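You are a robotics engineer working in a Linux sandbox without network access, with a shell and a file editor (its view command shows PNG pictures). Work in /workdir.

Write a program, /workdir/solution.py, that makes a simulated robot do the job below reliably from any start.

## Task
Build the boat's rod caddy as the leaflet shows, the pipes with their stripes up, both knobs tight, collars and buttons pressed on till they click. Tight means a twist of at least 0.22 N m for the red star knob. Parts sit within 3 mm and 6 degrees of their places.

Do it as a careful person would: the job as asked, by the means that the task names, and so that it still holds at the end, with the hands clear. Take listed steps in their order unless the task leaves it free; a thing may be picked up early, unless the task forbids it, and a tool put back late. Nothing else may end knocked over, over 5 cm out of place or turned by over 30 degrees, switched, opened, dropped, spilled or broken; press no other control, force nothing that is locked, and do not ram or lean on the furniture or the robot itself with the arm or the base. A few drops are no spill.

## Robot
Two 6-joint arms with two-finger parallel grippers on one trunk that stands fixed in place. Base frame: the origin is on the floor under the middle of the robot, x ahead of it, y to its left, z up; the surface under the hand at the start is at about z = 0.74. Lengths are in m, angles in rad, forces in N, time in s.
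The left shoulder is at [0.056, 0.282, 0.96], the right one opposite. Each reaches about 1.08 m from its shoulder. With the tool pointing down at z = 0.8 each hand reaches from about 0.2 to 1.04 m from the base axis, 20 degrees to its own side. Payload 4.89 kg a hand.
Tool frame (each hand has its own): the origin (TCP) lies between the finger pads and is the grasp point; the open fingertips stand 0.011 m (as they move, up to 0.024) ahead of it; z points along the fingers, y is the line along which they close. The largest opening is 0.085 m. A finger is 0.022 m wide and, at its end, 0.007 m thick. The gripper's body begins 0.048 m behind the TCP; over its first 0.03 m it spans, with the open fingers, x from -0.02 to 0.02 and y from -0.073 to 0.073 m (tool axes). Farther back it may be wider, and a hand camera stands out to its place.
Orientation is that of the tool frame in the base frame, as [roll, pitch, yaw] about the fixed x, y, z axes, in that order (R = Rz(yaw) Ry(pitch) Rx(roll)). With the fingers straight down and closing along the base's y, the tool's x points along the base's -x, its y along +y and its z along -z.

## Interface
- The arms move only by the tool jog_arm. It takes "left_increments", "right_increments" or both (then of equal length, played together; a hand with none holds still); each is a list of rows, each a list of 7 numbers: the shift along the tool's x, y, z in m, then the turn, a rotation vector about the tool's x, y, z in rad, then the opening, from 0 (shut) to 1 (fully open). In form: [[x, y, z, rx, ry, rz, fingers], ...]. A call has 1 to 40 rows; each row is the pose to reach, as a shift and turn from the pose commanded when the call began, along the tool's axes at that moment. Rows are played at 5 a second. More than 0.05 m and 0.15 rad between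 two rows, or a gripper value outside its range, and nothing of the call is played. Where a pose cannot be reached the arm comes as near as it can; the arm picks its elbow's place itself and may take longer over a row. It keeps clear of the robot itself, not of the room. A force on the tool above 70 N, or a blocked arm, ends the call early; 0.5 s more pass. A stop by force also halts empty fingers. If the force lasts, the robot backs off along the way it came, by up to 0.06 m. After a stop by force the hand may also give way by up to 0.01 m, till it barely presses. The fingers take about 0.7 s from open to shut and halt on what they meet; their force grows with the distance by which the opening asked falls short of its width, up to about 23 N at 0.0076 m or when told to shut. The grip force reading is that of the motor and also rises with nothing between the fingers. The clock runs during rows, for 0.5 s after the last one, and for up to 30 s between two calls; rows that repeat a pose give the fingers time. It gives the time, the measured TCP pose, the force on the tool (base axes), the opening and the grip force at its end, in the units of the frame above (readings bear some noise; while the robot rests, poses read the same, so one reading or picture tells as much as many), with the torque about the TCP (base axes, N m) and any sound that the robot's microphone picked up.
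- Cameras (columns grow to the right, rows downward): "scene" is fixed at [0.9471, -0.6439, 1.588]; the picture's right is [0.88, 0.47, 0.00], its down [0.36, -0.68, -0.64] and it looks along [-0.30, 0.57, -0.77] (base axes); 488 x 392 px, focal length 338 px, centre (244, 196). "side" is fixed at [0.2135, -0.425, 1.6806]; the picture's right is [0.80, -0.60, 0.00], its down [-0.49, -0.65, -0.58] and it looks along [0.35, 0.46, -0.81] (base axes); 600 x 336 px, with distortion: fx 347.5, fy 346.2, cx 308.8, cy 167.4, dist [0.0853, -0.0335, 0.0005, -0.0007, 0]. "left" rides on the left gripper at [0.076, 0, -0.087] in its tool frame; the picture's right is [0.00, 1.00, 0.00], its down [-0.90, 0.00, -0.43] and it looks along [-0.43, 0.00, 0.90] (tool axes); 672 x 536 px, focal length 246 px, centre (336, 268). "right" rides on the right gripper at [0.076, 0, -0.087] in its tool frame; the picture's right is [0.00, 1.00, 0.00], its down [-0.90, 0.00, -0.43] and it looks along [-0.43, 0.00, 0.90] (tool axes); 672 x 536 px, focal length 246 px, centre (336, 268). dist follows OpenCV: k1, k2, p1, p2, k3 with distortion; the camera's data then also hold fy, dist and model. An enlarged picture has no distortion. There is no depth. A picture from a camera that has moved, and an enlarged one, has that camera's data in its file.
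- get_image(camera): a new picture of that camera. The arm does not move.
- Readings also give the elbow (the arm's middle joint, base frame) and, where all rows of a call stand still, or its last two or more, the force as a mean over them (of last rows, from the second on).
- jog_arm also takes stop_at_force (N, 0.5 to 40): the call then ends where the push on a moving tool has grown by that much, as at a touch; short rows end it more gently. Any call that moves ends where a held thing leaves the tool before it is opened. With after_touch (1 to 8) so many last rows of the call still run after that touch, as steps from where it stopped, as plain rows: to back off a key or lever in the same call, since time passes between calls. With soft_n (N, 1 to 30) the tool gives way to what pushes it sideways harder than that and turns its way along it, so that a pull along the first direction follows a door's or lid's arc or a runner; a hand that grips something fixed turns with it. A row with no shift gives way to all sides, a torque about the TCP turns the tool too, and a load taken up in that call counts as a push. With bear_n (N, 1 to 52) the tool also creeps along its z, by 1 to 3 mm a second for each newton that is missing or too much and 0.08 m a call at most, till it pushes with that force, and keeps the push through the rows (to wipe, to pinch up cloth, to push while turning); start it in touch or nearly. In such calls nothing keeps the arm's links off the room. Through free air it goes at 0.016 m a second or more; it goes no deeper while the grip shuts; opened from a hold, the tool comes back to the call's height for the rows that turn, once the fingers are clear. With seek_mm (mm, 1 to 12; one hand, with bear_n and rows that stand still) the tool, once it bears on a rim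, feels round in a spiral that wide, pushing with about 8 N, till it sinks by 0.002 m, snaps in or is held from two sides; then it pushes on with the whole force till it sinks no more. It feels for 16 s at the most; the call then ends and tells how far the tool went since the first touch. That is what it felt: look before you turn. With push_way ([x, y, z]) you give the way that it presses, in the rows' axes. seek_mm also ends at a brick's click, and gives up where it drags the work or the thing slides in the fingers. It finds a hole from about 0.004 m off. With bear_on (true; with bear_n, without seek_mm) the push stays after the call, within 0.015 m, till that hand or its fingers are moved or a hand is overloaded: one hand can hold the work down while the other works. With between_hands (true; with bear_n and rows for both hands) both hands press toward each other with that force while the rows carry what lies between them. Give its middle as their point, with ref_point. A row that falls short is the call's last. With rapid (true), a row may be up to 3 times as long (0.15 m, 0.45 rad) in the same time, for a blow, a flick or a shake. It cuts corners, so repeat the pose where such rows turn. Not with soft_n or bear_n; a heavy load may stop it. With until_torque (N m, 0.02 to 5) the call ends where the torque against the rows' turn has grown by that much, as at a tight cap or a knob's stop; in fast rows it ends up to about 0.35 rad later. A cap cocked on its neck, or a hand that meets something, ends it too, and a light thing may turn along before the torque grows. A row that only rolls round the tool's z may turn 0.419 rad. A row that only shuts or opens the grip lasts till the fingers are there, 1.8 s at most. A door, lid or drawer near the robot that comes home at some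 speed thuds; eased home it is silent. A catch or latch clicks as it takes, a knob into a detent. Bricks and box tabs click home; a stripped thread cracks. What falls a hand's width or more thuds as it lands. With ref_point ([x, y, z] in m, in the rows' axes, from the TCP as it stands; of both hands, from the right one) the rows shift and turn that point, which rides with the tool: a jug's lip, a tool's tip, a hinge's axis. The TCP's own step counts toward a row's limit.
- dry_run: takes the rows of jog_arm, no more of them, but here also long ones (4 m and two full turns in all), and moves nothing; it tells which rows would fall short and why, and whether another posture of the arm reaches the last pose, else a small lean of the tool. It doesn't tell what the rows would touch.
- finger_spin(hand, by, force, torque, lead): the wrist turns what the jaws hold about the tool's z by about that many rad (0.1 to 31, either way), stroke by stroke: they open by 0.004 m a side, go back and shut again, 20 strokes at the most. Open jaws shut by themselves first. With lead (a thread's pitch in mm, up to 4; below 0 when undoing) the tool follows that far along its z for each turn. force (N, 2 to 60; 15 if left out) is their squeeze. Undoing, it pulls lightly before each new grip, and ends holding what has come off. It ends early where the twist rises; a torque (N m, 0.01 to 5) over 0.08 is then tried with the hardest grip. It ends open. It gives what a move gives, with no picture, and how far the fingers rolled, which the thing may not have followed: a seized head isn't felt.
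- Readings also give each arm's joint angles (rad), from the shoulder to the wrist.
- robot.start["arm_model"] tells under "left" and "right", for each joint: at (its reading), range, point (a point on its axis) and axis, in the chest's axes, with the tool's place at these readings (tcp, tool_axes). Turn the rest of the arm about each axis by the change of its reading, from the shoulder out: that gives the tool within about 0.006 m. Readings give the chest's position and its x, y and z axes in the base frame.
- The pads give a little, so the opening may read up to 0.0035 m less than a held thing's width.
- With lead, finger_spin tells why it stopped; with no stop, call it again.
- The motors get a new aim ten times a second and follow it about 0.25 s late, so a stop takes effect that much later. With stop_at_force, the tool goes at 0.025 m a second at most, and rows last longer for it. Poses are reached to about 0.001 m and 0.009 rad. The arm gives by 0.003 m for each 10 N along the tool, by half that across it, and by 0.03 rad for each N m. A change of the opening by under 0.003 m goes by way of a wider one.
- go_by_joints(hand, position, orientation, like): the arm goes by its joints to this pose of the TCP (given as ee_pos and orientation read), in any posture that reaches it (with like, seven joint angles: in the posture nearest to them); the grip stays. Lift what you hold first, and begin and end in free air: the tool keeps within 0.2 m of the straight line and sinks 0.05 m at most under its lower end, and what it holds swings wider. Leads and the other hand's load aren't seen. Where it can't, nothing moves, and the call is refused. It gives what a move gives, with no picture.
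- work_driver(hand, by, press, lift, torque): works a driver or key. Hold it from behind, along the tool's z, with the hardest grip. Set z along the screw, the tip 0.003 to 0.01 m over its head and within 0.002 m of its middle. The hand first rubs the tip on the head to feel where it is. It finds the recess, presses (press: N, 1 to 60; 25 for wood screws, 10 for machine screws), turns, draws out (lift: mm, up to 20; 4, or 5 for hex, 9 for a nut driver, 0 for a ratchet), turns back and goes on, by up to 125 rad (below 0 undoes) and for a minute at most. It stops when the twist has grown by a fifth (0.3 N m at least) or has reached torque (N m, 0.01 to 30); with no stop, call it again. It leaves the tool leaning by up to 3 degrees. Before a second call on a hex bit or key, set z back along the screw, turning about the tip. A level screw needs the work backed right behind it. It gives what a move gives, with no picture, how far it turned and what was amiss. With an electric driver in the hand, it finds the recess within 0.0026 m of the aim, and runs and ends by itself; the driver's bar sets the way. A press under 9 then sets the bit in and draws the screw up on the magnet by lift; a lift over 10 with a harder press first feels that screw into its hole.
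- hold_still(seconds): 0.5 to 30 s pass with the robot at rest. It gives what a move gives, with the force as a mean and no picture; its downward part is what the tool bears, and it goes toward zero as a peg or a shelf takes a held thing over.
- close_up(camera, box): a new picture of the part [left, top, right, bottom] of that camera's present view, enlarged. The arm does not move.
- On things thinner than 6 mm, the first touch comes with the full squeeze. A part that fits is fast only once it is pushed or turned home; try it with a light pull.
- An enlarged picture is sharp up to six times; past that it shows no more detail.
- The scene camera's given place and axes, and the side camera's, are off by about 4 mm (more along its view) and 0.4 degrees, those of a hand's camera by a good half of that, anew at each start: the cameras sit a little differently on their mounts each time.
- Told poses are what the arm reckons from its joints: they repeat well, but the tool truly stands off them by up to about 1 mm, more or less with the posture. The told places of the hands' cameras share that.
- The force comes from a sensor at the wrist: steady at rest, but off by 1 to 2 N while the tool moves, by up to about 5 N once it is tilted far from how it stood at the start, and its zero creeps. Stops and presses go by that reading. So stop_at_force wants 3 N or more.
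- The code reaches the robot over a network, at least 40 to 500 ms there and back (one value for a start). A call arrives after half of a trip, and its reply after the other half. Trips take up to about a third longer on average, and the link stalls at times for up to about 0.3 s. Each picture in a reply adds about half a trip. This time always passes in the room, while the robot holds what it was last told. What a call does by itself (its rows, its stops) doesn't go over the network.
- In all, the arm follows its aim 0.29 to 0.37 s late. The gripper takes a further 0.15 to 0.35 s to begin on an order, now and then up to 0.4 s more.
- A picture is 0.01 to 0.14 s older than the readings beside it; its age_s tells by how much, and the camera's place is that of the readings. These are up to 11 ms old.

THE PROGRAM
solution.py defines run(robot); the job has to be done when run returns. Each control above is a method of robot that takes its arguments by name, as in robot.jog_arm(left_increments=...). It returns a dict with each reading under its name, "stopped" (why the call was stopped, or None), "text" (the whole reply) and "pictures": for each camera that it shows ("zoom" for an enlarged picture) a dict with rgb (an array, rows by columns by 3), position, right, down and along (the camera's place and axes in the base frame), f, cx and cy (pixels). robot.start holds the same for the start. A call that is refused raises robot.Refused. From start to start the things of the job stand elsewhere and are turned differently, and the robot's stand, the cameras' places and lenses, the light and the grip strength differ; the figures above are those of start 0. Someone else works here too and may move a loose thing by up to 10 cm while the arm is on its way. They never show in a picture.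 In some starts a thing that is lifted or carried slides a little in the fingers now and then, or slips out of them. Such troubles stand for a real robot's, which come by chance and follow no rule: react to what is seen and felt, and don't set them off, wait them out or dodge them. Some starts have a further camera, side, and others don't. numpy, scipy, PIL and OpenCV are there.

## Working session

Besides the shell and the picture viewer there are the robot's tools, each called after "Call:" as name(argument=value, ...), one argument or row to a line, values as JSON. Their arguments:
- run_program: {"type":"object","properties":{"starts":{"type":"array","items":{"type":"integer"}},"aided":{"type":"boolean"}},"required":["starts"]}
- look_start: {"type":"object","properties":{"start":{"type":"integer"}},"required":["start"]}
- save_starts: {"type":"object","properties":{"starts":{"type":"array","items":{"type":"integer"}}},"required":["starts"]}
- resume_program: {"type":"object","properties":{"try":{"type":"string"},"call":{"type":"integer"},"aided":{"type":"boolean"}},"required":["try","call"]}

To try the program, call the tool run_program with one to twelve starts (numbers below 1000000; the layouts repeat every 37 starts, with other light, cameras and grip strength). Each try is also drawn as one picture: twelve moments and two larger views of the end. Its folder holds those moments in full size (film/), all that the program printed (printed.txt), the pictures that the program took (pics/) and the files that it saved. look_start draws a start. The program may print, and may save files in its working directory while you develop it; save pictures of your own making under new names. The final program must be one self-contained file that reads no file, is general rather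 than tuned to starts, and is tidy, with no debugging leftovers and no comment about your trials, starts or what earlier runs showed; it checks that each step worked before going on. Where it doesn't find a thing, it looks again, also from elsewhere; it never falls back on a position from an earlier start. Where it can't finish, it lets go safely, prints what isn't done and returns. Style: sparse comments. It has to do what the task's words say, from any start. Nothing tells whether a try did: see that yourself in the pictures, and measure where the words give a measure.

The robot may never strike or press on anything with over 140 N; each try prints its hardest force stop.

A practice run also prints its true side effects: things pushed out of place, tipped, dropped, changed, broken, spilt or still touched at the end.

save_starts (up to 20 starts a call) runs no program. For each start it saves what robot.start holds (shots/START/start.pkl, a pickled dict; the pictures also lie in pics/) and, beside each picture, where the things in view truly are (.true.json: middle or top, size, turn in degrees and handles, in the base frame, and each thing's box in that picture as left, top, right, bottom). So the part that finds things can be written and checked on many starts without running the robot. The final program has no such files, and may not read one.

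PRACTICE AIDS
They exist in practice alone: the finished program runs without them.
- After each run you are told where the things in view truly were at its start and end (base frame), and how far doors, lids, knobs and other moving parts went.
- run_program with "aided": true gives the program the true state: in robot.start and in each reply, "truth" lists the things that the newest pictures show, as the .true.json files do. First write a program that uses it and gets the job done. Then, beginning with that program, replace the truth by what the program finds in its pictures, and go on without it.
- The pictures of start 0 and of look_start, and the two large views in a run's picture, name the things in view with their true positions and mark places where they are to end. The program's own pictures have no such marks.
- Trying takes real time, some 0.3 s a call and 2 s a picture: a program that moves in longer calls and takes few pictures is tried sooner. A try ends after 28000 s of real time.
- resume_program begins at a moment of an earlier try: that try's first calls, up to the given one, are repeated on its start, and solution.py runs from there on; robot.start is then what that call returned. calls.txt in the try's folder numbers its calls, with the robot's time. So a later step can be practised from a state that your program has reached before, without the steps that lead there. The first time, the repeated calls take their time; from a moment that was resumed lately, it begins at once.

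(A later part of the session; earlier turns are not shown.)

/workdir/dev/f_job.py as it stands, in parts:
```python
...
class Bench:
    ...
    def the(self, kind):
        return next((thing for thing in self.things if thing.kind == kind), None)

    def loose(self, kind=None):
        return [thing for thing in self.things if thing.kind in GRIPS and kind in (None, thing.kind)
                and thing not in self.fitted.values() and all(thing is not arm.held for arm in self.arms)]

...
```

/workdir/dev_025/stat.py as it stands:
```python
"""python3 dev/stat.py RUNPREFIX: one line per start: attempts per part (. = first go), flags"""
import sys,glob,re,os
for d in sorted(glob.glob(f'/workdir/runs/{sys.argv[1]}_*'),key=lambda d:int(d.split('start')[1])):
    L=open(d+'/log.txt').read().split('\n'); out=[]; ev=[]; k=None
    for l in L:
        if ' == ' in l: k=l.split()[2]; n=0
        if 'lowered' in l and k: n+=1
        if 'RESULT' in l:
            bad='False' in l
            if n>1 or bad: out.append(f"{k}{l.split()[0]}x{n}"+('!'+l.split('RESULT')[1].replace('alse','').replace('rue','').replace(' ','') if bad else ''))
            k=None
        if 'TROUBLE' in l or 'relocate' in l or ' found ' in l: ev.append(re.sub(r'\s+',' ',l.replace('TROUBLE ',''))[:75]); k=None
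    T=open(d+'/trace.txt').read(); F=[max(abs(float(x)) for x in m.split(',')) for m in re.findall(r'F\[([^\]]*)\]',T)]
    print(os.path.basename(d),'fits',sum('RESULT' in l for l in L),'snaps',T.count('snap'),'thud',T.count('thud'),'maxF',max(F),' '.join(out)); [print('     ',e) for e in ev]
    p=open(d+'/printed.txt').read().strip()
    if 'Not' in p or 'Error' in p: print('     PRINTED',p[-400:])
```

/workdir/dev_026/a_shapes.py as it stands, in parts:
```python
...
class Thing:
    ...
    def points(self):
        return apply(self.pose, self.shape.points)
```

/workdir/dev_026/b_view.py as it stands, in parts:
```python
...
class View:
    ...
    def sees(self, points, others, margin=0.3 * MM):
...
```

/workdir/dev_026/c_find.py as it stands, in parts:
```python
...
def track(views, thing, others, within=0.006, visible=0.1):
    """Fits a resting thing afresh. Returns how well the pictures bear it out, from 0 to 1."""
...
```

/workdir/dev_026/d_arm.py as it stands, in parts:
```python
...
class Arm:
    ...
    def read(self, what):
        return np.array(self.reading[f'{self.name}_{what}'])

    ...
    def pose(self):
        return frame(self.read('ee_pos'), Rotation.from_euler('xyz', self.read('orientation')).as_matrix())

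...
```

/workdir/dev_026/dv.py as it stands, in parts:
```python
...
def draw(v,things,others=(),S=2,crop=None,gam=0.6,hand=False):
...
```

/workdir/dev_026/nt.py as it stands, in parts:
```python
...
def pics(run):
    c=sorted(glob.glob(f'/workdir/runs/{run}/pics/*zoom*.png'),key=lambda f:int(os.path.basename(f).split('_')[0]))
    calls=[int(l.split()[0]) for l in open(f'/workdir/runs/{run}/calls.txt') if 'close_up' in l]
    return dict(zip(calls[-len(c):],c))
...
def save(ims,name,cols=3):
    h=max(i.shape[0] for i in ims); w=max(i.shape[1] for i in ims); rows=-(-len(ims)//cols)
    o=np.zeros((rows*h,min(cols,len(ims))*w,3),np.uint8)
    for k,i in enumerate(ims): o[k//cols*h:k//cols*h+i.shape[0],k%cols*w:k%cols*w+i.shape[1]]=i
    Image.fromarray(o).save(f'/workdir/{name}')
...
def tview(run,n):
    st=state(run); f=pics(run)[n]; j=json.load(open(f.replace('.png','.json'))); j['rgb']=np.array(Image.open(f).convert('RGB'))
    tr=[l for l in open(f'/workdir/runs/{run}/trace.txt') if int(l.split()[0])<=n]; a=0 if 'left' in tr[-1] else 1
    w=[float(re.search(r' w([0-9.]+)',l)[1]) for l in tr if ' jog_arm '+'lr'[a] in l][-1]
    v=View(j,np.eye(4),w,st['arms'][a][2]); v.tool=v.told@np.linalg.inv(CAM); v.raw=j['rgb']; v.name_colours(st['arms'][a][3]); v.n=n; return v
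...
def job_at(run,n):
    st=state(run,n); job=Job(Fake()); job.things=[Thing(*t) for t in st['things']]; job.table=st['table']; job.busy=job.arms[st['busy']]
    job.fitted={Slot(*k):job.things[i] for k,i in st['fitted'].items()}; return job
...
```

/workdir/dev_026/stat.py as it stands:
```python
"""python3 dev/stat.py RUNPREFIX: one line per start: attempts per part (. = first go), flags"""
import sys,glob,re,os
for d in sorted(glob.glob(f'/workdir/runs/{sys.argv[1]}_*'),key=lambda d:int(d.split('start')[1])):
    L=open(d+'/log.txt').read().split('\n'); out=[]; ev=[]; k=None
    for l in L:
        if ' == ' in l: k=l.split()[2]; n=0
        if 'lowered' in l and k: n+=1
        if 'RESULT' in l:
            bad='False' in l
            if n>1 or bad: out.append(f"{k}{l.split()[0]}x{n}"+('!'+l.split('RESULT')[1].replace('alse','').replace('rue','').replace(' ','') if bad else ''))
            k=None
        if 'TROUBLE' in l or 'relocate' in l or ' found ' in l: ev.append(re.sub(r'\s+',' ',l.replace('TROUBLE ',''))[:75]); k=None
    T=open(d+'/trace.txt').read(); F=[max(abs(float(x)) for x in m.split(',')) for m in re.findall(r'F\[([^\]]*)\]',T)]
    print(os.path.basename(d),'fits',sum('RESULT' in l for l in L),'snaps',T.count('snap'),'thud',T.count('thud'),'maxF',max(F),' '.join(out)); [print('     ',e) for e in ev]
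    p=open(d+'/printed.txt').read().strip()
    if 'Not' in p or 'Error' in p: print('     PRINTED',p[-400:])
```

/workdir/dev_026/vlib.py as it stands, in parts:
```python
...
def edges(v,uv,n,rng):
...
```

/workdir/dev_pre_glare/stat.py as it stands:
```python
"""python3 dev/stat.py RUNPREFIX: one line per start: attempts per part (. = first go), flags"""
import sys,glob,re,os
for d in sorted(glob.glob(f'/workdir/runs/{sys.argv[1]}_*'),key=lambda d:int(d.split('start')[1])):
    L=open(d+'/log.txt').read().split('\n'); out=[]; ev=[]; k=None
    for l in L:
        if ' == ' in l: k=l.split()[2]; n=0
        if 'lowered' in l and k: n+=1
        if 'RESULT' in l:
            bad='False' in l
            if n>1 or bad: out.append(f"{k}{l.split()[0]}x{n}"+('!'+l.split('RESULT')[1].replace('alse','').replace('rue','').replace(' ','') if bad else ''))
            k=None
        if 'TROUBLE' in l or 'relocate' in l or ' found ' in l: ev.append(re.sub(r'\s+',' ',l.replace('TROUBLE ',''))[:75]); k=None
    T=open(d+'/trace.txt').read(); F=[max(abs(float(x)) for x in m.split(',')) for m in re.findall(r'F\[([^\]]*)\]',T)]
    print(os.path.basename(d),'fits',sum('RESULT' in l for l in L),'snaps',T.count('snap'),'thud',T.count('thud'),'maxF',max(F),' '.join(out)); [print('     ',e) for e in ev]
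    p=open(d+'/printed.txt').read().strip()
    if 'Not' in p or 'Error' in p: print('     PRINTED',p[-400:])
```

Call:
run_program(
  starts=[79,80,81,82,83,84,85,86,88,90,111,112],
)

```text
start 79: the program ran to its end; ended at 1189 s after 503 calls; force stops 0; side effects: none; picture: runs/026_start79/film.png
truly, at the start (base frame, m): blue butt cup middle [0.649, -0.19, 0.754], turned -21.0 degrees; white rod pipe middle [0.576, 0.138, 0.822], turned -178.0 degrees; blue butt cup middle [0.545, -0.317, 0.754], turned -66.0 degrees; white rod pipe middle [0.583, 0.203, 0.822], turned -61.0 degrees; blue butt cup middle [0.929, -0.2, 0.754], turned 86.0 degrees; white rod pipe middle [0.784, 0.473, 0.822], turned -77.0 degrees; black post middle [0.798, -0.264, 0.782], turned -123.0 degrees; black post middle [0.619, -0.01, 0.782], turned -54.0 degrees; holed yoke board middle [0.842, 0.112, 0.746], turned -90.0 degrees; green pliers sheath middle [0.934, -0.312, 0.78], turned 125.0 degrees; orange lure cup middle [0.643, -0.277, 0.776], turned 74.0 degrees; flared collar middle [0.642, 0.401, 0.753], turned -126.0 degrees; yellow leash button middle [0.64, 0.225, 0.749], turned -90.0 degrees; flared collar middle [0.656, 0.536, 0.753], turned -28.0 degrees; yellow leash button middle [0.585, 0.046, 0.749], turned -69.0 degrees; flared collar middle [0.817, 0.394, 0.753], turned -4.0 degrees
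truly, at the end (base frame, m): blue butt cup middle [0.719, 0.142, 0.764], turned -5.0 degrees; white rod pipe middle [0.719, 0.142, 0.837], turned 137.0 degrees; blue butt cup middle [0.719, 0.067, 0.764], turned -81.0 degrees; white rod pipe middle [0.719, 0.066, 0.837], turned 17.0 degrees; blue butt cup middle [0.719, 0.217, 0.764], turned 161.0 degrees; white rod pipe middle [0.719, 0.217, 0.837], turned 179.0 degrees; black post middle [0.718, 0.292, 0.804], turned -64.0 degrees; black post middle [0.719, -0.108, 0.804], turned -83.0 degrees; holed yoke board middle [0.719, 0.092, 0.853], turned -90.0 degrees; green pliers sheath middle [0.719, 0.012, 0.833], turned -90.0 degrees; orange lure cup middle [0.719, -0.044, 0.835], turned 150.0 degrees; flared collar middle [0.719, 0.142, 0.917], turned 99.0 degrees; yellow leash button middle [0.676, 0.179, 0.771], turned -60.0 degrees; flared collar middle [0.719, 0.066, 0.917], turned -163.0 degrees; yellow leash button middle [0.676, 0.029, 0.771], turned -10.0 degrees; flared collar middle [0.719, 0.217, 0.917], turned 71.0 degrees

start 80: the program ran to its end; ended at 442 s after 202 calls; force stops 0; side effects: none; picture: runs/026_start80/film.png
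truly, at the start (base frame, m): blue butt cup middle [0.704, -0.194, 0.754], turned 92.0 degrees; white rod pipe middle [0.783, 0.422, 0.822], turned -93.0 degrees; blue butt cup middle [0.81, -0.239, 0.754], turned 169.0 degrees; white rod pipe middle [0.797, 0.604, 0.822], turned 165.0 degrees; blue butt cup middle [1.057, -0.087, 0.754], turned -177.0 degrees; white rod pipe middle [0.998, 0.479, 0.822], turned -168.0 degrees; black post middle [0.776, -0.171, 0.782], turned 123.0 degrees; black post middle [0.703, -0.042, 0.782], turned -76.0 degrees; holed yoke board middle [0.951, 0.154, 0.746], turned -92.0 degrees; green pliers sheath middle [0.696, -0.284, 0.78], turned -177.0 degrees; orange lure cup middle [0.948, -0.254, 0.776], turned -150.0 degrees; flared collar middle [0.699, 0.458, 0.753], turned -35.0 degrees; yellow leash button middle [0.862, 0.412, 0.749], turned 69.0 degrees; flared collar middle [0.901, 0.539, 0.753], turned 36.0 degrees; yellow leash button middle [0.965, 0.412, 0.749], turned 12.0 degrees; flared collar middle [0.694, 0.569, 0.753], turned 73.0 degrees
truly, at the end (base frame, m): blue butt cup middle [0.82, 0.267, 0.764], turned -119.0 degrees; white rod pipe middle [0.783, 0.422, 0.822], turned -93.0 degrees; blue butt cup middle [0.82, 0.116, 0.764], turned 50.0 degrees; white rod pipe middle [0.797, 0.604, 0.822], turned 165.0 degrees; blue butt cup middle [1.057, -0.087, 0.754], turned -177.0 degrees; white rod pipe middle [0.998, 0.479, 0.822], turned -168.0 degrees; black post middle [0.776, -0.171, 0.782], turned 123.0 degrees; black post middle [0.703, -0.042, 0.782], turned -76.0 degrees; holed yoke board middle [0.951, 0.154, 0.746], turned -92.0 degrees; green pliers sheath middle [0.696, -0.284, 0.78], turned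 -177.0 degrees; orange lure cup middle [0.948, -0.254, 0.776], turned -150.0 degrees; flared collar middle [0.699, 0.458, 0.753], turned -35.0 degrees; yellow leash button middle [0.777, 0.229, 0.772], turned -155.0 degrees; flared collar middle [0.901, 0.539, 0.753], turned 36.0 degrees; yellow leash button middle [0.777, 0.154, 0.771], turned -78.0 degrees; flared collar middle [0.694, 0.569, 0.753], turned 73.0 degrees
Stopped: the cup can not be reached
Traceback (most recent call last):
  File "solution.py", line 1693, in run
    job.build()
    ~~~~~~~~~^^
  File "solution.py", line 1649, in build
    self.make_way(part, slot)
    ~~~~~~~~~~~~~^^^^^^^^^^^^
  File "solution.py", line 1383, in make_way
    raise Trouble(f'the {part.kind} can not be reached')
<run_path>.Trouble: the cup can not be reached
Not done: cup at +50 mm, post at +200 mm, post at -200 mm, yoke at +0 mm, knob at +200 mm, knob at -200 mm, sheath at -80 mm, lure at -135 mm, pipe at +125 mm, pipe at +50 mm, pipe at -25 mm, collar at +125 mm, collar at +50 mm, collar at -25 mm

start 81: the program ran to its end; ended at 1291 s after 510 calls; force stops 0; side effects: none; picture: runs/026_start81/film.png
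truly, at the start (base frame, m): blue butt cup middle [0.613, -0.231, 0.754], turned -109.0 degrees; white rod pipe middle [0.686, 0.325, 0.822], turned -130.0 degrees; blue butt cup middle [0.655, -0.312, 0.754], turned 177.0 degrees; white rod pipe middle [0.809, 0.402, 0.822], turned -107.0 degrees; blue butt cup middle [0.599, -0.407, 0.754], turned -65.0 degrees; white rod pipe middle [0.63, 0.408, 0.822], turned -87.0 degrees; black post middle [0.859, -0.261, 0.782], turned 90.0 degrees; black post middle [0.759, -0.25, 0.782], turned -22.0 degrees; holed yoke board middle [0.837, 0.042, 0.746], turned -90.0 degrees; green pliers sheath middle [0.684, -0.398, 0.78], turned -133.0 degrees; orange lure cup middle [0.792, -0.374, 0.776], turned -162.0 degrees; flared collar middle [0.607, 0.281, 0.753], turned -179.0 degrees; yellow leash button middle [0.622, -0.146, 0.749], turned 179.0 degrees; flared collar middle [0.725, 0.409, 0.753], turned 114.0 degrees; yellow leash button middle [0.613, 0.338, 0.749], turned -46.0 degrees; flared collar middle [0.61, 0.082, 0.753], turned 6.0 degrees
truly, at the end (base frame, m): blue butt cup middle [0.719, 0.016, 0.764], turned -49.0 degrees; white rod pipe middle [0.719, 0.015, 0.838], turned 65.0 degrees; blue butt cup middle [0.72, 0.09, 0.764], turned -66.0 degrees; white rod pipe middle [0.72, 0.09, 0.837], turned -92.0 degrees; blue butt cup middle [0.721, 0.165, 0.764], turned -35.0 degrees; white rod pipe middle [0.721, 0.165, 0.837], turned -57.0 degrees; black post middle [0.722, 0.24, 0.804], turned 150.0 degrees; black post middle [0.718, -0.16, 0.804], turned -22.0 degrees; holed yoke board middle [0.72, 0.04, 0.853], turned -91.0 degrees; green pliers sheath middle [0.718, -0.04, 0.833], turned -91.0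 degrees; orange lure cup middle [0.717, -0.095, 0.835], turned -59.0 degrees; flared collar middle [0.721, 0.165, 0.917], turned 104.0 degrees; yellow leash button middle [0.677, 0.053, 0.771], turned 134.0 degrees; flared collar middle [0.72, 0.09, 0.917], turned 25.0 degrees; yellow leash button middle [0.676, -0.022, 0.771], turned -75.0 degrees; flared collar middle [0.719, 0.015, 0.918], turned 93.0 degrees

start 82: the program ran to its end; ended at 1122 s after 457 calls; force stops 0; side effects: none; picture: runs/026_start82/film.png
truly, at the start (base frame, m): blue butt cup middle [0.736, -0.412, 0.754], turned 169.0 degrees; white rod pipe middle [0.898, 0.454, 0.822], turned 110.0 degrees; blue butt cup middle [0.663, -0.177, 0.754], turned 113.0 degrees; white rod pipe middle [0.731, 0.556, 0.822], turned -65.0 degrees; blue butt cup middle [0.662, -0.307, 0.754], turned -87.0 degrees; white rod pipe middle [0.817, 0.375, 0.822], turned -34.0 degrees; black post middle [0.664, -0.039, 0.782], turned 168.0 degrees; black post middle [0.747, -0.184, 0.782], turned -42.0 degrees; holed yoke board middle [0.886, 0.108, 0.746], turned -91.0 degrees; green pliers sheath middle [0.885, -0.178, 0.78], turned -177.0 degrees; orange lure cup middle [0.745, -0.303, 0.776], turned -112.0 degrees; flared collar middle [0.621, 0.298, 0.753], turned 70.0 degrees; yellow leash button middle [0.969, 0.239, 0.749], turned 92.0 degrees; flared collar middle [0.702, 0.471, 0.753], turned 108.0 degrees; yellow leash button middle [0.752, 0.391, 0.749], turned 33.0 degrees; flared collar middle [0.621, 0.499, 0.753], turned -174.0 degrees
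truly, at the end (base frame, m): blue butt cup middle [0.77, 0.067, 0.764], turned -82.0 degrees; white rod pipe middle [0.77, 0.217, 0.837], turned 6.0 degrees; blue butt cup middle [0.77, 0.142, 0.764], turned 98.0 degrees; white rod pipe middle [0.77, 0.066, 0.837], turned 175.0 degrees; blue butt cup middle [0.77, 0.217, 0.764], turned -27.0 degrees; white rod pipe middle [0.77, 0.142, 0.837], turned -109.0 degrees; black post middle [0.77, 0.292, 0.804], turned 167.0 degrees; black post middle [0.77, -0.109, 0.804], turned -27.0 degrees; holed yoke board middle [0.77, 0.092, 0.853], turned -90.0 degrees; green pliers sheath middle [0.77, 0.011, 0.833], turned -89.0 degrees; orange lure cup middle [0.77, -0.044, 0.835], turned -6.0 degrees; flared collar middle [0.77, 0.217, 0.917], turned -5.0 degrees; yellow leash button middle [0.727, 0.179, 0.772], turned 78.0 degrees; flared collar middle [0.77, 0.142, 0.917], turned 19.0 degrees; yellow leash button middle [0.727, 0.104, 0.771], turned 79.0 degrees; flared collar middle [0.77, 0.066, 0.917], turned 96.0 degrees

start 83: the program ran to its end; ended at 1127 s after 474 calls; force stops 0; side effects: none; picture: runs/026_start83/film.png
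truly, at the start (base frame, m): blue butt cup middle [0.874, -0.276, 0.754], turned 98.0 degrees; white rod pipe middle [0.81, 0.418, 0.822], turned 6.0 degrees; blue butt cup middle [0.761, -0.315, 0.754], turned -161.0 degrees; white rod pipe middle [0.696, 0.459, 0.822], turned 42.0 degrees; blue butt cup middle [0.652, -0.253, 0.754], turned 66.0 degrees; white rod pipe middle [0.975, 0.373, 0.822], turned -142.0 degrees; black post middle [0.597, -0.378, 0.782], turned 163.0 degrees; black post middle [0.757, -0.217, 0.782], turned 17.0 degrees; holed yoke board middle [0.844, 0.147, 0.746], turned -90.0 degrees; green pliers sheath middle [0.606, -0.116, 0.78], turned 138.0 degrees; orange lure cup middle [0.885, -0.127, 0.776], turned 169.0 degrees; flared collar middle [0.609, 0.377, 0.753], turned -3.0 degrees; yellow leash button middle [0.914, 0.198, 0.749], turned -69.0 degrees; flared collar middle [0.617, 0.496, 0.753], turned -101.0 degrees; yellow leash button middle [0.626, 0.013, 0.749], turned -151.0 degrees; flared collar middle [0.585, 0.655, 0.753], turned -11.0 degrees
truly, at the end (base frame, m): blue butt cup middle [0.72, 0.192, 0.764], turned 171.0 degrees; white rod pipe middle [0.72, 0.116, 0.837], turned -113.0 degrees; blue butt cup middle [0.72, 0.116, 0.764], turned -132.0 degrees; white rod pipe middle [0.72, 0.191, 0.837], turned 13.0 degrees; blue butt cup middle [0.72, 0.266, 0.764], turned 142.0 degrees; white rod pipe middle [0.72, 0.266, 0.837], turned 113.0 degrees; black post middle [0.72, 0.341, 0.804], turned -141.0 degrees; black post middle [0.72, -0.058, 0.804], turned 32.0 degrees; holed yoke board middle [0.72, 0.141, 0.853], turned -90.0 degrees; green pliers sheath middle [0.72, 0.062, 0.833], turned 90.0 degrees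; orange lure cup middle [0.72, 0.006, 0.835], turned -117.0 degrees; flared collar middle [0.72, 0.191, 0.917], turned -92.0 degrees; yellow leash button middle [0.677, 0.154, 0.771], turned -61.0 degrees; flared collar middle [0.72, 0.116, 0.917], turned 122.0 degrees; yellow leash button middle [0.677, 0.229, 0.772], turned -166.0 degrees; flared collar middle [0.72, 0.266, 0.917], turned 19.0 degrees

start 84: the program ran to its end; ended at 1077 s after 466 calls; force stops 0; side effects: none; picture: runs/026_start84/film.png
truly, at the start (base frame, m): blue butt cup middle [0.645, -0.166, 0.754], turned 83.0 degrees; white rod pipe middle [0.814, 0.505, 0.822], turned -115.0 degrees; blue butt cup middle [0.702, -0.276, 0.754], turned 114.0 degrees; white rod pipe middle [0.668, 0.51, 0.822], turned -23.0 degrees; blue butt cup middle [0.621, -0.296, 0.754], turned 73.0 degrees; white rod pipe middle [0.873, 0.417, 0.822], turned 175.0 degrees; black post middle [0.634, -0.061, 0.782], turned 12.0 degrees; black post middle [0.877, -0.169, 0.782], turned 175.0 degrees; holed yoke board middle [0.887, 0.142, 0.746], turned -90.0 degrees; green pliers sheath middle [0.795, -0.156, 0.78], turned 112.0 degrees; orange lure cup middle [0.971, -0.038, 0.776], turned 166.0 degrees; flared collar middle [0.625, 0.371, 0.753], turned 101.0 degrees; yellow leash button middle [0.644, 0.453, 0.749], turned 121.0 degrees; flared collar middle [0.721, 0.423, 0.753], turned 158.0 degrees; yellow leash button middle [0.654, 0.083, 0.749], turned 75.0 degrees; flared collar middle [0.768, 0.605, 0.753], turned 178.0 degrees
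truly, at the end (base frame, m): blue butt cup middle [0.769, 0.191, 0.764], turned 114.0 degrees; white rod pipe middle [0.768, 0.116, 0.837], turned -40.0 degrees; blue butt cup middle [0.769, 0.266, 0.764], turned -156.0 degrees; white rod pipe middle [0.769, 0.267, 0.837], turned 36.0 degrees; blue butt cup middle [0.768, 0.116, 0.764], turned 178.0 degrees; white rod pipe middle [0.769, 0.191, 0.837], turned 99.0 degrees; black post middle [0.769, 0.342, 0.804], turned 56.0 degrees; black post middle [0.768, -0.059, 0.804], turned 174.0 degrees; holed yoke board middle [0.768, 0.141, 0.853], turned -90.0 degrees; green pliers sheath middle [0.768, 0.06, 0.833], turned 90.0 degrees; orange lure cup middle [0.768, 0.006, 0.835], turned -135.0 degrees; flared collar middle [0.769, 0.191, 0.917], turned 10.0 degrees; yellow leash button middle [0.726, 0.229, 0.771], turned 74.0 degrees; flared collar middle [0.769, 0.267, 0.917], turned 157.0 degrees; yellow leash button middle [0.725, 0.079, 0.772], turned 75.0 degrees; flared collar middle [0.768, 0.116, 0.917], turned 42.0 degrees

start 85: the program ran to its end; ended at 1364 s after 502 calls; force stops 0; side effects: none; picture: runs/026_start85/film.png
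truly, at the start (base frame, m): blue butt cup middle [0.86, -0.112, 0.754], turned 29.0 degrees; white rod pipe middle [0.918, 0.586, 0.822], turned -53.0 degrees; blue butt cup middle [0.71, -0.242, 0.754], turned 37.0 degrees; white rod pipe middle [0.734, 0.66, 0.822], turned 133.0 degrees; blue butt cup middle [0.814, -0.287, 0.754], turned -17.0 degrees; white rod pipe middle [0.885, 0.49, 0.822], turned -17.0 degrees; black post middle [1.005, 0.051, 0.782], turned 64.0 degrees; black post middle [0.998, -0.058, 0.782], turned -58.0 degrees; holed yoke board middle [0.937, 0.192, 0.746], turned -90.0 degrees; green pliers sheath middle [0.819, -0.199, 0.78], turned 42.0 degrees; orange lure cup middle [0.715, -0.045, 0.776], turned -1.0 degrees; flared collar middle [0.706, 0.41, 0.753], turned 84.0 degrees; yellow leash button middle [0.674, 0.346, 0.749], turned -15.0 degrees; flared collar middle [1.032, 0.426, 0.753], turned 21.0 degrees; yellow leash button middle [0.674, 0.176, 0.749], turned 12.0 degrees; flared collar middle [0.734, 0.507, 0.753], turned -79.0 degrees
truly, at the end (base frame, m): blue butt cup middle [0.82, 0.241, 0.764], turned 179.0 degrees; white rod pipe middle [0.82, 0.241, 0.837], turned 7.0 degrees; blue butt cup middle [0.82, 0.316, 0.764], turned 82.0 degrees; white rod pipe middle [0.82, 0.166, 0.837], turned 11.0 degrees; blue butt cup middle [0.82, 0.166, 0.764], turned -77.0 degrees; white rod pipe middle [0.82, 0.316, 0.837], turned 28.0 degrees; black post middle [0.82, 0.392, 0.804], turned 79.0 degrees; black post middle [0.819, -0.009, 0.804], turned -57.0 degrees; holed yoke board middle [0.819, 0.191, 0.853], turned -90.0 degrees; green pliers sheath middle [0.819, 0.111, 0.833], turned 90.0 degrees; orange lure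 cup middle [0.819, 0.057, 0.835], turned -77.0 degrees; flared collar middle [0.82, 0.166, 0.917], turned 159.0 degrees; yellow leash button middle [0.776, 0.204, 0.771], turned -165.0 degrees; flared collar middle [0.82, 0.241, 0.917], turned -25.0 degrees; yellow leash button middle [0.776, 0.129, 0.771], turned 27.0 degrees; flared collar middle [0.82, 0.316, 0.917], turned -49.0 degrees

start 86: the program ran to its end; ended at 1457 s after 630 calls; force stops 0; side effects: none; picture: runs/026_start86/film.png
truly, at the start (base frame, m): blue butt cup middle [0.883, -0.052, 0.754], turned 70.0 degrees; white rod pipe middle [0.606, 0.262, 0.822], turned 1.0 degrees; blue butt cup middle [0.646, -0.084, 0.754], turned 108.0 degrees; white rod pipe middle [0.559, 0.492, 0.822], turned 3.0 degrees; blue butt cup middle [0.898, -0.244, 0.754], turned 88.0 degrees; white rod pipe middle [0.961, 0.482, 0.822], turned 72.0 degrees; black post middle [0.644, -0.225, 0.782], turned -70.0 degrees; black post middle [0.907, 0.18, 0.782], turned 131.0 degrees; holed yoke board middle [0.832, 0.216, 0.746], turned -90.0 degrees; green pliers sheath middle [0.563, -0.014, 0.78], turned -157.0 degrees; orange lure cup middle [0.591, 0.166, 0.776], turned -164.0 degrees; flared collar middle [0.562, 0.368, 0.753], turned -91.0 degrees; yellow leash button middle [0.913, 0.369, 0.749], turned 33.0 degrees; flared collar middle [0.662, 0.47, 0.753], turned -74.0 degrees; yellow leash button middle [0.668, 0.562, 0.749], turned -111.0 degrees; flared collar middle [0.592, 0.609, 0.753], turned -114.0 degrees
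truly, at the end (base frame, m): blue butt cup middle [0.719, 0.242, 0.764], turned 175.0 degrees; white rod pipe middle [0.717, 0.167, 0.837], turned -74.0 degrees; blue butt cup middle [0.719, 0.317, 0.764], turned -117.0 degrees; white rod pipe middle [0.718, 0.318, 0.837], turned 63.0 degrees; blue butt cup middle [0.718, 0.167, 0.764], turned 74.0 degrees; white rod pipe middle [0.719, 0.242, 0.837], turned -107.0 degrees; black post middle [0.717, -0.008, 0.804], turned -56.0 degrees; black post middle [0.719, 0.392, 0.804], turned 180.0 degrees; holed yoke board middle [0.718, 0.192, 0.853], turned -90.0 degrees; green pliers sheath middle [0.718, 0.112, 0.833], turned -90.0 degrees; orange lure cup middle [0.718, 0.057, 0.835], turned -103.0 degrees; flared collar middle [0.718, 0.318, 0.917], turned -165.0 degrees; yellow leash button middle [0.675, 0.13, 0.772], turned 2.0 degrees; flared collar middle [0.719, 0.242, 0.917], turned -120.0 degrees; yellow leash button middle [0.676, 0.28, 0.772], turned -39.0 degrees; flared collar middle [0.717, 0.167, 0.917], turned 111.0 degrees

start 88: the program ran to its end; ended at 1224 s after 461 calls; force stops 0; side effects: none; picture: runs/026_start88/film.png
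truly, at the start (base frame, m): blue butt cup middle [0.593, -0.067, 0.754], turned -77.0 degrees; white rod pipe middle [0.607, 0.104, 0.822], turned 43.0 degrees; blue butt cup middle [0.639, -0.145, 0.754], turned -123.0 degrees; white rod pipe middle [0.599, 0.61, 0.822], turned 164.0 degrees; blue butt cup middle [0.902, -0.271, 0.754], turned -36.0 degrees; white rod pipe middle [0.932, 0.284, 0.822], turned 72.0 degrees; black post middle [0.843, -0.2, 0.782], turned 24.0 degrees; black post middle [0.762, -0.305, 0.782], turned 18.0 degrees; holed yoke board middle [0.837, 0.142, 0.746], turned -90.0 degrees; green pliers sheath middle [0.666, -0.249, 0.78], turned 71.0 degrees; orange lure cup middle [0.646, -0.351, 0.776], turned 14.0 degrees; flared collar middle [0.727, 0.551, 0.753], turned 179.0 degrees; yellow leash button middle [0.617, 0.217, 0.749], turned 166.0 degrees; flared collar middle [0.735, 0.432, 0.753], turned -69.0 degrees; yellow leash button middle [0.907, 0.06, 0.749], turned 100.0 degrees; flared collar middle [0.913, 0.438, 0.753], turned 105.0 degrees
truly, at the end (base frame, m): blue butt cup middle [0.719, 0.191, 0.764], turned -112.0 degrees; white rod pipe middle [0.719, 0.116, 0.837], turned 103.0 degrees; blue butt cup middle [0.719, 0.266, 0.764], turned -16.0 degrees; white rod pipe middle [0.72, 0.266, 0.837], turned 75.0 degrees; blue butt cup middle [0.719, 0.116, 0.764], turned 84.0 degrees; white rod pipe middle [0.718, 0.191, 0.837], turned -105.0 degrees; black post middle [0.72, 0.342, 0.804], turned 68.0 degrees; black post middle [0.718, -0.059, 0.804], turned 33.0 degrees; holed yoke board middle [0.718, 0.141, 0.853], turned -90.0 degrees; green pliers sheath middle [0.717, 0.061, 0.833], turned 90.0 degrees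; orange lure cup middle [0.718, 0.005, 0.835], turned 119.0 degrees; flared collar middle [0.719, 0.116, 0.917], turned 43.0 degrees; yellow leash button middle [0.676, 0.154, 0.771], turned 136.0 degrees; flared collar middle [0.718, 0.191, 0.917], turned -69.0 degrees; yellow leash button middle [0.675, 0.079, 0.771], turned -50.0 degrees; flared collar middle [0.72, 0.266, 0.917], turned 75.0 degrees

start 90: the program ran to its end; ended at 1159 s after 466 calls; force stops 0; side effects: none; picture: runs/026_start90/film.png
truly, at the start (base frame, m): blue butt cup middle [0.589, -0.094, 0.754], turned 166.0 degrees; white rod pipe middle [0.878, 0.376, 0.822], turned 21.0 degrees; blue butt cup middle [0.762, -0.23, 0.754], turned 60.0 degrees; white rod pipe middle [0.62, 0.498, 0.822], turned -89.0 degrees; blue butt cup middle [0.67, -0.288, 0.754], turned -121.0 degrees; white rod pipe middle [0.791, 0.423, 0.822], turned -104.0 degrees; black post middle [0.862, -0.288, 0.782], turned 32.0 degrees; black post middle [0.807, -0.329, 0.782], turned -83.0 degrees; holed yoke board middle [0.87, 0.085, 0.746], turned -93.0 degrees; green pliers sheath middle [0.836, -0.199, 0.78], turned 97.0 degrees; orange lure cup middle [0.91, -0.194, 0.776], turned 11.0 degrees; flared collar middle [0.605, 0.326, 0.753], turned 152.0 degrees; yellow leash button middle [0.689, 0.449, 0.749], turned -82.0 degrees; flared collar middle [0.707, 0.603, 0.753], turned -179.0 degrees; yellow leash button middle [0.572, 0.051, 0.749], turned 59.0 degrees; flared collar middle [0.623, 0.424, 0.753], turned 152.0 degrees
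truly, at the end (base frame, m): blue butt cup middle [0.72, 0.142, 0.764], turned -179.0 degrees; white rod pipe middle [0.721, 0.216, 0.837], turned -84.0 degrees; blue butt cup middle [0.721, 0.067, 0.764], turned 149.0 degrees; white rod pipe middle [0.721, 0.067, 0.837], turned 167.0 degrees; blue butt cup middle [0.721, 0.217, 0.764], turned -47.0 degrees; white rod pipe middle [0.721, 0.141, 0.837], turned -133.0 degrees; black post middle [0.72, 0.291, 0.804], turned 31.0 degrees; black post middle [0.72, -0.108, 0.804], turned -68.0 degrees; holed yoke board middle [0.72, 0.091, 0.853], turned -90.0 degrees; green pliers sheath middle [0.72, 0.011, 0.833], turned 90.0 degrees; orange lure cup middle [0.721, -0.043, 0.835], turned 87.0 degrees; flared collar middle [0.721, 0.141, 0.917], turned 61.0 degrees; yellow leash button middle [0.678, 0.179, 0.771], turned -113.0 degrees; flared collar middle [0.721, 0.067, 0.917], turned 46.0 degrees; yellow leash button middle [0.677, 0.029, 0.771], turned 74.0 degrees; flared collar middle [0.721, 0.216, 0.917], turned -177.0 degrees

start 111: the program ran to its end; ended at 1131 s after 452 calls; force stops 0; side effects: none; picture: runs/026_start111/film.png
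truly, at the start (base frame, m): blue butt cup middle [0.577, -0.296, 0.754], turned 98.0 degrees; white rod pipe middle [0.622, 0.328, 0.822], turned 57.0 degrees; blue butt cup middle [0.869, -0.422, 0.754], turned 109.0 degrees; white rod pipe middle [0.829, 0.488, 0.822], turned -104.0 degrees; blue butt cup middle [0.804, -0.274, 0.754], turned -9.0 degrees; white rod pipe middle [0.91, 0.248, 0.822], turned 105.0 degrees; black post middle [0.921, 0.074, 0.782], turned 5.0 degrees; black post middle [0.725, -0.303, 0.782], turned -154.0 degrees; holed yoke board middle [0.837, 0.042, 0.746], turned -90.0 degrees; green pliers sheath middle [0.628, -0.412, 0.78], turned -50.0 degrees; orange lure cup middle [0.923, -0.136, 0.776], turned 74.0 degrees; flared collar middle [0.575, 0.182, 0.753], turned -59.0 degrees; yellow leash button middle [0.605, 0.461, 0.749], turned -142.0 degrees; flared collar middle [0.736, 0.41, 0.753], turned 59.0 degrees; yellow leash button middle [0.571, 0.011, 0.749], turned 60.0 degrees; flared collar middle [0.878, 0.361, 0.753], turned 73.0 degrees
truly, at the end (base frame, m): blue butt cup middle [0.719, 0.092, 0.764], turned 113.0 degrees; white rod pipe middle [0.719, 0.167, 0.837], turned -3.0 degrees; blue butt cup middle [0.719, 0.167, 0.764], turned -175.0 degrees; white rod pipe middle [0.719, 0.092, 0.837], turned -44.0 degrees; blue butt cup middle [0.719, 0.016, 0.764], turned 96.0 degrees; white rod pipe middle [0.719, 0.016, 0.837], turned -150.0 degrees; black post middle [0.718, -0.159, 0.804], turned -25.0 degrees; black post middle [0.718, 0.242, 0.804], turned -109.0 degrees; holed yoke board middle [0.719, 0.042, 0.853], turned -90.0 degrees; green pliers sheath middle [0.718, -0.039, 0.833], turned 90.0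 degrees; orange lure cup middle [0.719, -0.094, 0.835], turned 150.0 degrees; flared collar middle [0.719, 0.092, 0.917], turned -14.0 degrees; yellow leash button middle [0.676, 0.054, 0.771], turned -173.0 degrees; flared collar middle [0.719, 0.016, 0.917], turned -31.0 degrees; yellow leash button middle [0.676, -0.021, 0.771], turned 45.0 degrees; flared collar middle [0.719, 0.167, 0.917], turned -3.0 degrees

start 112: the program ran to its end; ended at 1315 s after 521 calls; force stops 0; side effects: none; picture: runs/026_start112/film.png
truly, at the start (base frame, m): blue butt cup middle [0.871, -0.198, 0.754], turned 101.0 degrees; white rod pipe middle [0.697, 0.404, 0.822], turned -1.0 degrees; blue butt cup middle [0.792, -0.319, 0.754], turned 105.0 degrees; white rod pipe middle [0.686, 0.478, 0.822], turned 130.0 degrees; blue butt cup middle [0.678, -0.324, 0.754], turned 6.0 degrees; white rod pipe middle [0.763, 0.423, 0.822], turned 55.0 degrees; black post middle [0.628, 0.028, 0.782], turned -175.0 degrees; black post middle [0.611, -0.116, 0.782], turned -26.0 degrees; holed yoke board middle [0.878, 0.216, 0.746], turned -89.0 degrees; green pliers sheath middle [0.636, -0.235, 0.78], turned -172.0 degrees; orange lure cup middle [0.793, -0.234, 0.776], turned 105.0 degrees; flared collar middle [0.627, 0.383, 0.753], turned -1.0 degrees; yellow leash button middle [0.614, 0.274, 0.749], turned 43.0 degrees; flared collar middle [0.825, 0.543, 0.753], turned -69.0 degrees; yellow leash button middle [0.813, 0.192, 0.749], turned 40.0 degrees; flared collar middle [0.597, 0.504, 0.753], turned 165.0 degrees
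truly, at the end (base frame, m): blue butt cup middle [0.72, 0.142, 0.764], turned 176.0 degrees; white rod pipe middle [0.719, 0.142, 0.837], turned -16.0 degrees; blue butt cup middle [0.72, 0.216, 0.764], turned 91.0 degrees; white rod pipe middle [0.72, 0.067, 0.837], turned 25.0 degrees; blue butt cup middle [0.72, 0.066, 0.764], turned 67.0 degrees; white rod pipe middle [0.72, 0.216, 0.837], turned -35.0 degrees; black post middle [0.719, 0.291, 0.804], turned -175.0 degrees; black post middle [0.721, -0.109, 0.804], turned -10.0 degrees; holed yoke board middle [0.72, 0.092, 0.853], turned -90.0 degrees; green pliers sheath middle [0.721, 0.011, 0.833], turned -90.0 degrees; orange lure cup middle [0.72, -0.044, 0.835], turned -180.0 degrees; flared collar middle [0.719, 0.142, 0.917], turned -91.0 degrees; yellow leash button middle [0.677, 0.179, 0.772], turned -33.0 degrees; flared collar middle [0.72, 0.216, 0.917], turned -144.0 degrees; yellow leash button middle [0.677, 0.029, 0.771], turned 40.0 degrees; flared collar middle [0.72, 0.067, 0.917], turned 30.0 degrees
```

```bash
cd /workdir && python3 dev/stat.py 026; grep -n "" runs/026_start80/log.txt | sed -n '8,18p' | cut -c1-250; grep -h "== cup" runs/019_start6/log.txt runs/021_start43/log.txt runs/026_start80/log.txt; grep -h "best_of.*\(leaflet\|cup\)" runs/019_start6/log.txt runs/021_start43/log.txt | cut -c1-250; cat > /tmp/a.py <<'E'
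exec(open('/workdir/dev/nt.py').read())
r='026_start80'; job=job_at(r,500)
ims=[]
for n in [n for n in pics(r) if n>150][:60]:
    v=tview(r,n); c=[t for t in job.loose('cup')][0]
    if v.sees(c.points(),[]).mean()>.9 and len(ims)<2: ims.append(draw(v,[c,job.the('leaflet')],job.things,S=1.2 if 0 else 1))
save(ims,'m.png')
E
python3 /tmp/a.py
```

```text
026_start79 fits 19 snaps 6 thud 0 maxF 24.4 
      #197 moved
      #268 relocate knob 1.0 1.0 [ 0.86 -0.15] [0.62 0.31] right 1.1101
      #405 the pipe left the fingers
026_start80 fits 5 snaps 3 thud 0 maxF 26.3 
      #122 relocate cup 1.0 1.0 [ 1.05 -0.09] [0.71 0.18] right 3.3251
      #126 other way up cup
      #126 relocate knob 1.0 1.0 [ 0.93 -0.12] [ 0.84 -0.14] right 1.1201
      #141 the cup can not be reached
      #150 the cup can not be reached
      #159 the cup can not be reached
      #168 the cup can not be reached
      #177 the cup can not be reached
      #186 the cup can not be reached
      #195 the cup can not be reached
     PRINTED ^^^^^
  File "solution.py", line 1383, in make_way
    raise Trouble(f'the {part.kind} can not be reached')
<run_path>.Trouble: the cup can not be reached
Not done: cup at +50 mm, post at +200 mm, post at -200 mm, yoke at +0 mm, knob at +200 mm, knob at -200 mm, sheath at -80 mm, lure at -135 mm, pipe at +125 mm, pipe at +50 mm, pipe at -25 mm, collar at +125 mm, collar at +50 mm, collar at -25 mm
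026_start81 fits 19 snaps 6 thud 0 maxF 21.5 
      #33 the button is not well in the fingers
      #380 the pipe left the fingers
      #411 the pipe left the fingers
026_start82 fits 19 snaps 6 thud 0 maxF 18.8 
      #123 moved
026_start83 fits 19 snaps 6 thud 0 maxF 8.5 pipe#417x2
      #51 moved
026_start84 fits 19 snaps 6 thud 0 maxF 21.5 
      #47 moved
026_start85 fits 19 snaps 6 thud 0 maxF 24.8 
      #123 moved
      #169 relocate post 1.0 1.0 [1. 0.05] [0.81 0.47] left 2.0025
      #225 moved
026_start86 fits 19 snaps 6 thud 1 maxF 7.4 sheath#481x3
      #179 the yoke left the fingers
      #197 the yoke left the fingers
      #293 moved
      #302 relocate knob 1.0 1.0 [0.6 0.11] [0.74 0.5 ] left 1.6389
      #441 the sheath does not go in
      #534 the pipe left the fingers
      #543 relocate pipe 0.0 1.0 [0.89 0.41] [0.84 0.34] left 3.8859
026_start88 fits 19 snaps 6 thud 0 maxF 9.6 pipe#389x2
026_start90 fits 19 snaps 6 thud 0 maxF 9.2 pipe#394x2
026_start111 fits 19 snaps 6 thud 0 maxF 23.6 
026_start112 fits 19 snaps 6 thud 0 maxF 7.6 
      #31 moved
      #100 moved
      #206 the yoke left the fingers
      #224 the yoke left the fingers
8:#26    best_of 16 [('leaflet', np.float64(0.85), [1.091, 0.2, 0.74], np.float64(0.5))] next [0.63 0.61]
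9:#26    best_of 3 [('pipe', np.float64(0.96), [0.782, 0.421, 0.74], np.float64(1.0)), ('pipe', np.float64(0.96), [0.998, 0.479, 0.74], np.float64(1.0)), ('pipe', np.float64(0.93), [0.796, 0.603, 0.74], np.float64(1.0))] next []
10:#26    best_of 1 [('sheath', np.float64(0.86), [0.695, -0.282, 0.74], np.float64(1.0))] next []
11:#26    best_of 1 [('lure', np.float64(0.88), [0.946, -0.253, 0.74], np.float64(1.0))] next []
12:#26    best_of 9 [('cup', np.float64(0.99), [0.704, -0.192, 0.74], np.float64(1.0)), ('cup', np.float64(0.81), [1.051, -0.085, 0.74], np.float64(1.0)), ('cup', np.float64(0.8), [0.808, -0.237, 0.74], np.float64(1.0))] next [0.26 0.24]
13:#26    best_of 11 [('collar', np.float64(0.99), [0.9, 0.538, 0.74], np.float64(1.0)), ('collar', np.float64(0.79), [0.693, 0.568, 0.74], np.float64(1.0)), ('collar', np.float64(0.71), [0.699, 0.457, 0.74], np.float64(1.0))] next [0.32 0.3 ]
14:#26    best_of 19 [('post', np.float64(0.81), [0.702, -0.041, 0.74], np.float64(1.0)), ('post', np.float64(0.79), [0.776, -0.169, 0.74], np.float64(1.0))] next [0.79 0.79]
15:#26    best_of 9 [('knob', np.float64(0.91), [0.703, 0.314, 0.74], np.float64(1.0)), ('knob', np.float64(0.64), [0.926, -0.12, 0.74], np.float64(1.0))] next [0.21 0.21]
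16:#26    best_of 3 [('button', np.float64(0.91), [0.965, 0.412, 0.74], np.float64(1.0)), ('button', np.float64(0.82), [0.861, 0.411, 0.74], np.float64(1.0))] next [0.59]
17:#26 lacking {'button': 1}
18:#32    caddy q=1.0 d=[ 0.24  0.7  -0.49  0.    0.    0.26]
#83 == cup 125 left cost 1.81 [ 0.7  -0.19  0.78 -2.09  0.  ] [0.52 0.  ]
#101 == cup -25 right cost 1.83 [ 0.81 -0.24  0.78  2.09  0.14] [0.   0.14]
#136 == cup 50 left cost 1.86 [ 0.71  0.12  0.78 -0.26  0.14] [-1.57  0.14]
#84 == cup 125 left cost 1.81 [ 0.71 -0.19  0.78 -2.09 -0.    0.  ] [ 0.52 -0.    0.  ]
#102 == cup -25 right cost 1.83 [ 0.81 -0.24  0.78  2.09  0.14  0.  ] [ 0.    0.14 -0.  ]
#136 == cup 50 left cost 1.87 [ 0.71  0.18  0.78  0.   -0.    0.  ] [-1.57 -0.    0.  ]
#85 == cup 125 left cost 1.81 [ 0.7  -0.19  0.78 -2.09 -0.    0.  ] [ 0.52 -0.    0.  ]
#103 == cup -25 right cost 1.82 [ 0.81 -0.24  0.78  2.09  0.14  0.  ] [ 0.    0.14 -0.  ]
#26    best_of 1 [('leaflet', np.float64(0.82), [1.091, 0.2, 0.74], np.float64(0.5))] next []
#26    best_of 12 [('cup', np.float64(0.77), [0.705, -0.194, 0.74], np.float64(1.0)), ('cup', np.float64(0.61), [0.808, -0.237, 0.74], np.float64(1.0)), ('cup', np.float64(0.55), [1.055, -0.087, 0.74], np.float64(1.0))] next [0.27 0.19]
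#26    best_of 16 [('leaflet', np.float64(0.83), [1.091, 0.201, 0.74], np.float64(0.5))] next [0.64 0.62]
#26    best_of 12 [('cup', np.float64(1.13), [0.705, -0.193, 0.74], np.float64(1.0)), ('cup', np.float64(0.9), [1.053, -0.084, 0.74], np.float64(1.0)), ('cup', np.float64(0.83), [0.809, -0.236, 0.74], np.float64(1.0))] next [0.31 0.27]
```

View /workdir/m.png

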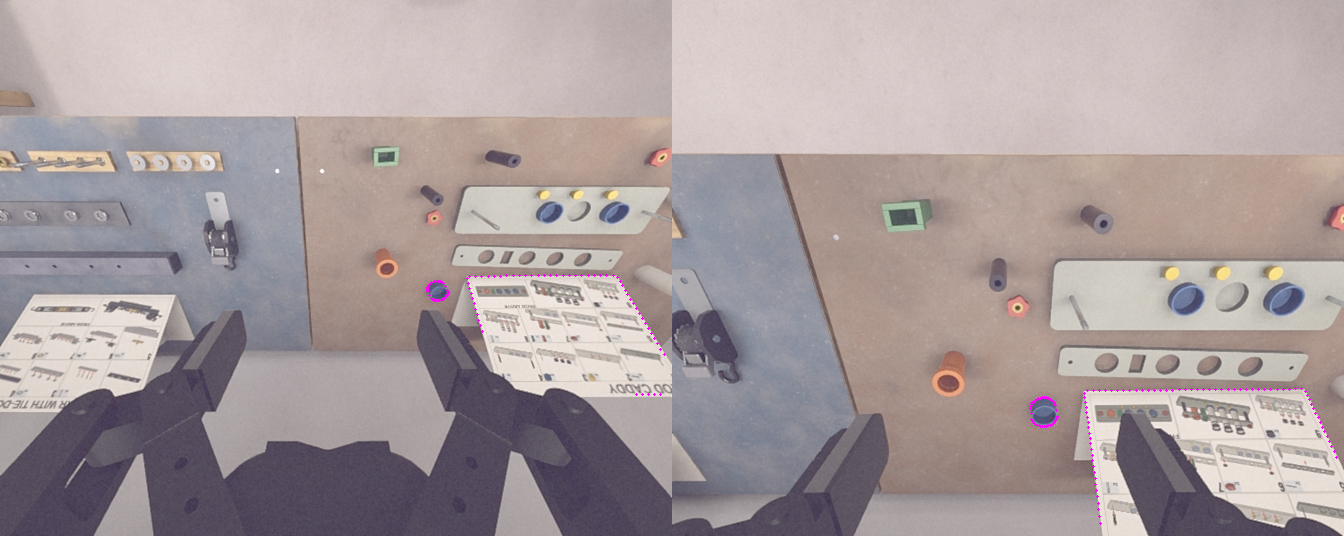

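```bash
cd /workdir && awk '{n=substr($1,2)+0} n>=122 && n<=150' runs/026_start80/log.txt | cut -c1-150 | head -24; cat > /tmp/a.py <<'E'
exec(open('/workdir/dev/nt.py').read())
r='026_start80'; job=job_at(r,122); c=job.loose('cup')[0]; p0=c.pose.copy()
v=tview(r,126); ims=[draw(v,[c],job.things,S=2,crop=200)]
for w in (0.006,0.012):
    c.pose=p0.copy(); print(w,track([v],c,job.things,w),c.pose[:3,3]*1e3,len(v.edges(c,job.things)[0])); ims.append(draw(v,[c],job.things,S=2,crop=200))
j2=job_at(r,126); c2=j2.loose('cup')[0]; print(c2.pose); ims.append(draw(v,[c2],j2.things,S=2,crop=200))
save(ims,'m.png',4)
E
python3 /tmp/a.py; grep -h -B1 "other way up" runs/0{19,21,25,26}_*/log.txt
```

```text
#122    caddy q=0.88 d=[-0.03  0.08 -0.84  0.    0.   -0.22]
#122    seated q=0.95 d=[ 0.42 -0.37 -0.9 ]
#122    RESULT True True
#122 checkpoint t 302.0
#122 relocate cup 1.0 1.0 [ 1.05 -0.09] [0.71 0.18] right 3.3251
#126    support cup 1.0 [-9.5 36.5 -1. ]
#126 TROUBLE other way up cup
#126 checkpoint t 311.7
#126 relocate knob 1.0 1.0 [ 0.93 -0.12] [ 0.84 -0.14] right 1.1201
#130    support knob 1.0 [59.  -1.5 -1. ]
#130    above q=0.99 d=[-0.37 -0.31  0.    0.    0.   -6.52]
#133    gripped 0.0349 39.7 [ 0.34 -0.13 -0.12 -1.32  0.38 -1.92]
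#137       stage 0.8
#137    held q=0.8 d=[-0.    0.49 -0.38  0.    0.   -3.14]
#139    lowered 4.6 [-0.3 -0.2  0.3] [ 0.01  0.   -0.02] True False
#141 checkpoint t 353.7
#141 TROUBLE the cup can not be reached
#150    caddy q=0.77 d=[-1.09 -0.45 -0.84  0.    0.    2.31]
#150 lacking {}
#150 checkpoint t 368.2
#150 TROUBLE the cup can not be reached
0.006 0.43356643356643354 [1056.69  -83.6   740.  ] 143
0.012 0.9507042253521126 [1059.26  -82.63  740.  ] 142
[[-0.    1.    0.    1.06]
 [ 1.    0.   -0.   -0.08]
 [-0.    0.   -1.    0.77]
 [ 0.    0.    0.    1.  ]]
#475    support pipe -1.0 [14. 62.]
#475 TROUBLE other way up pipe
--
#57    support button -0.2 [-7.05 22.5   1.  ]
#57 TROUBLE other way up button
--
#121    support button -0.0 [-10.5   18.78   1.  ]
#121 TROUBLE other way up button
--
#171    support button -1.0 [-1.5 33.5  1. ]
#171 TROUBLE other way up button
--
#126    support cup 1.0 [-9.5 36.5 -1. ]
#126 TROUBLE other way up cup
```

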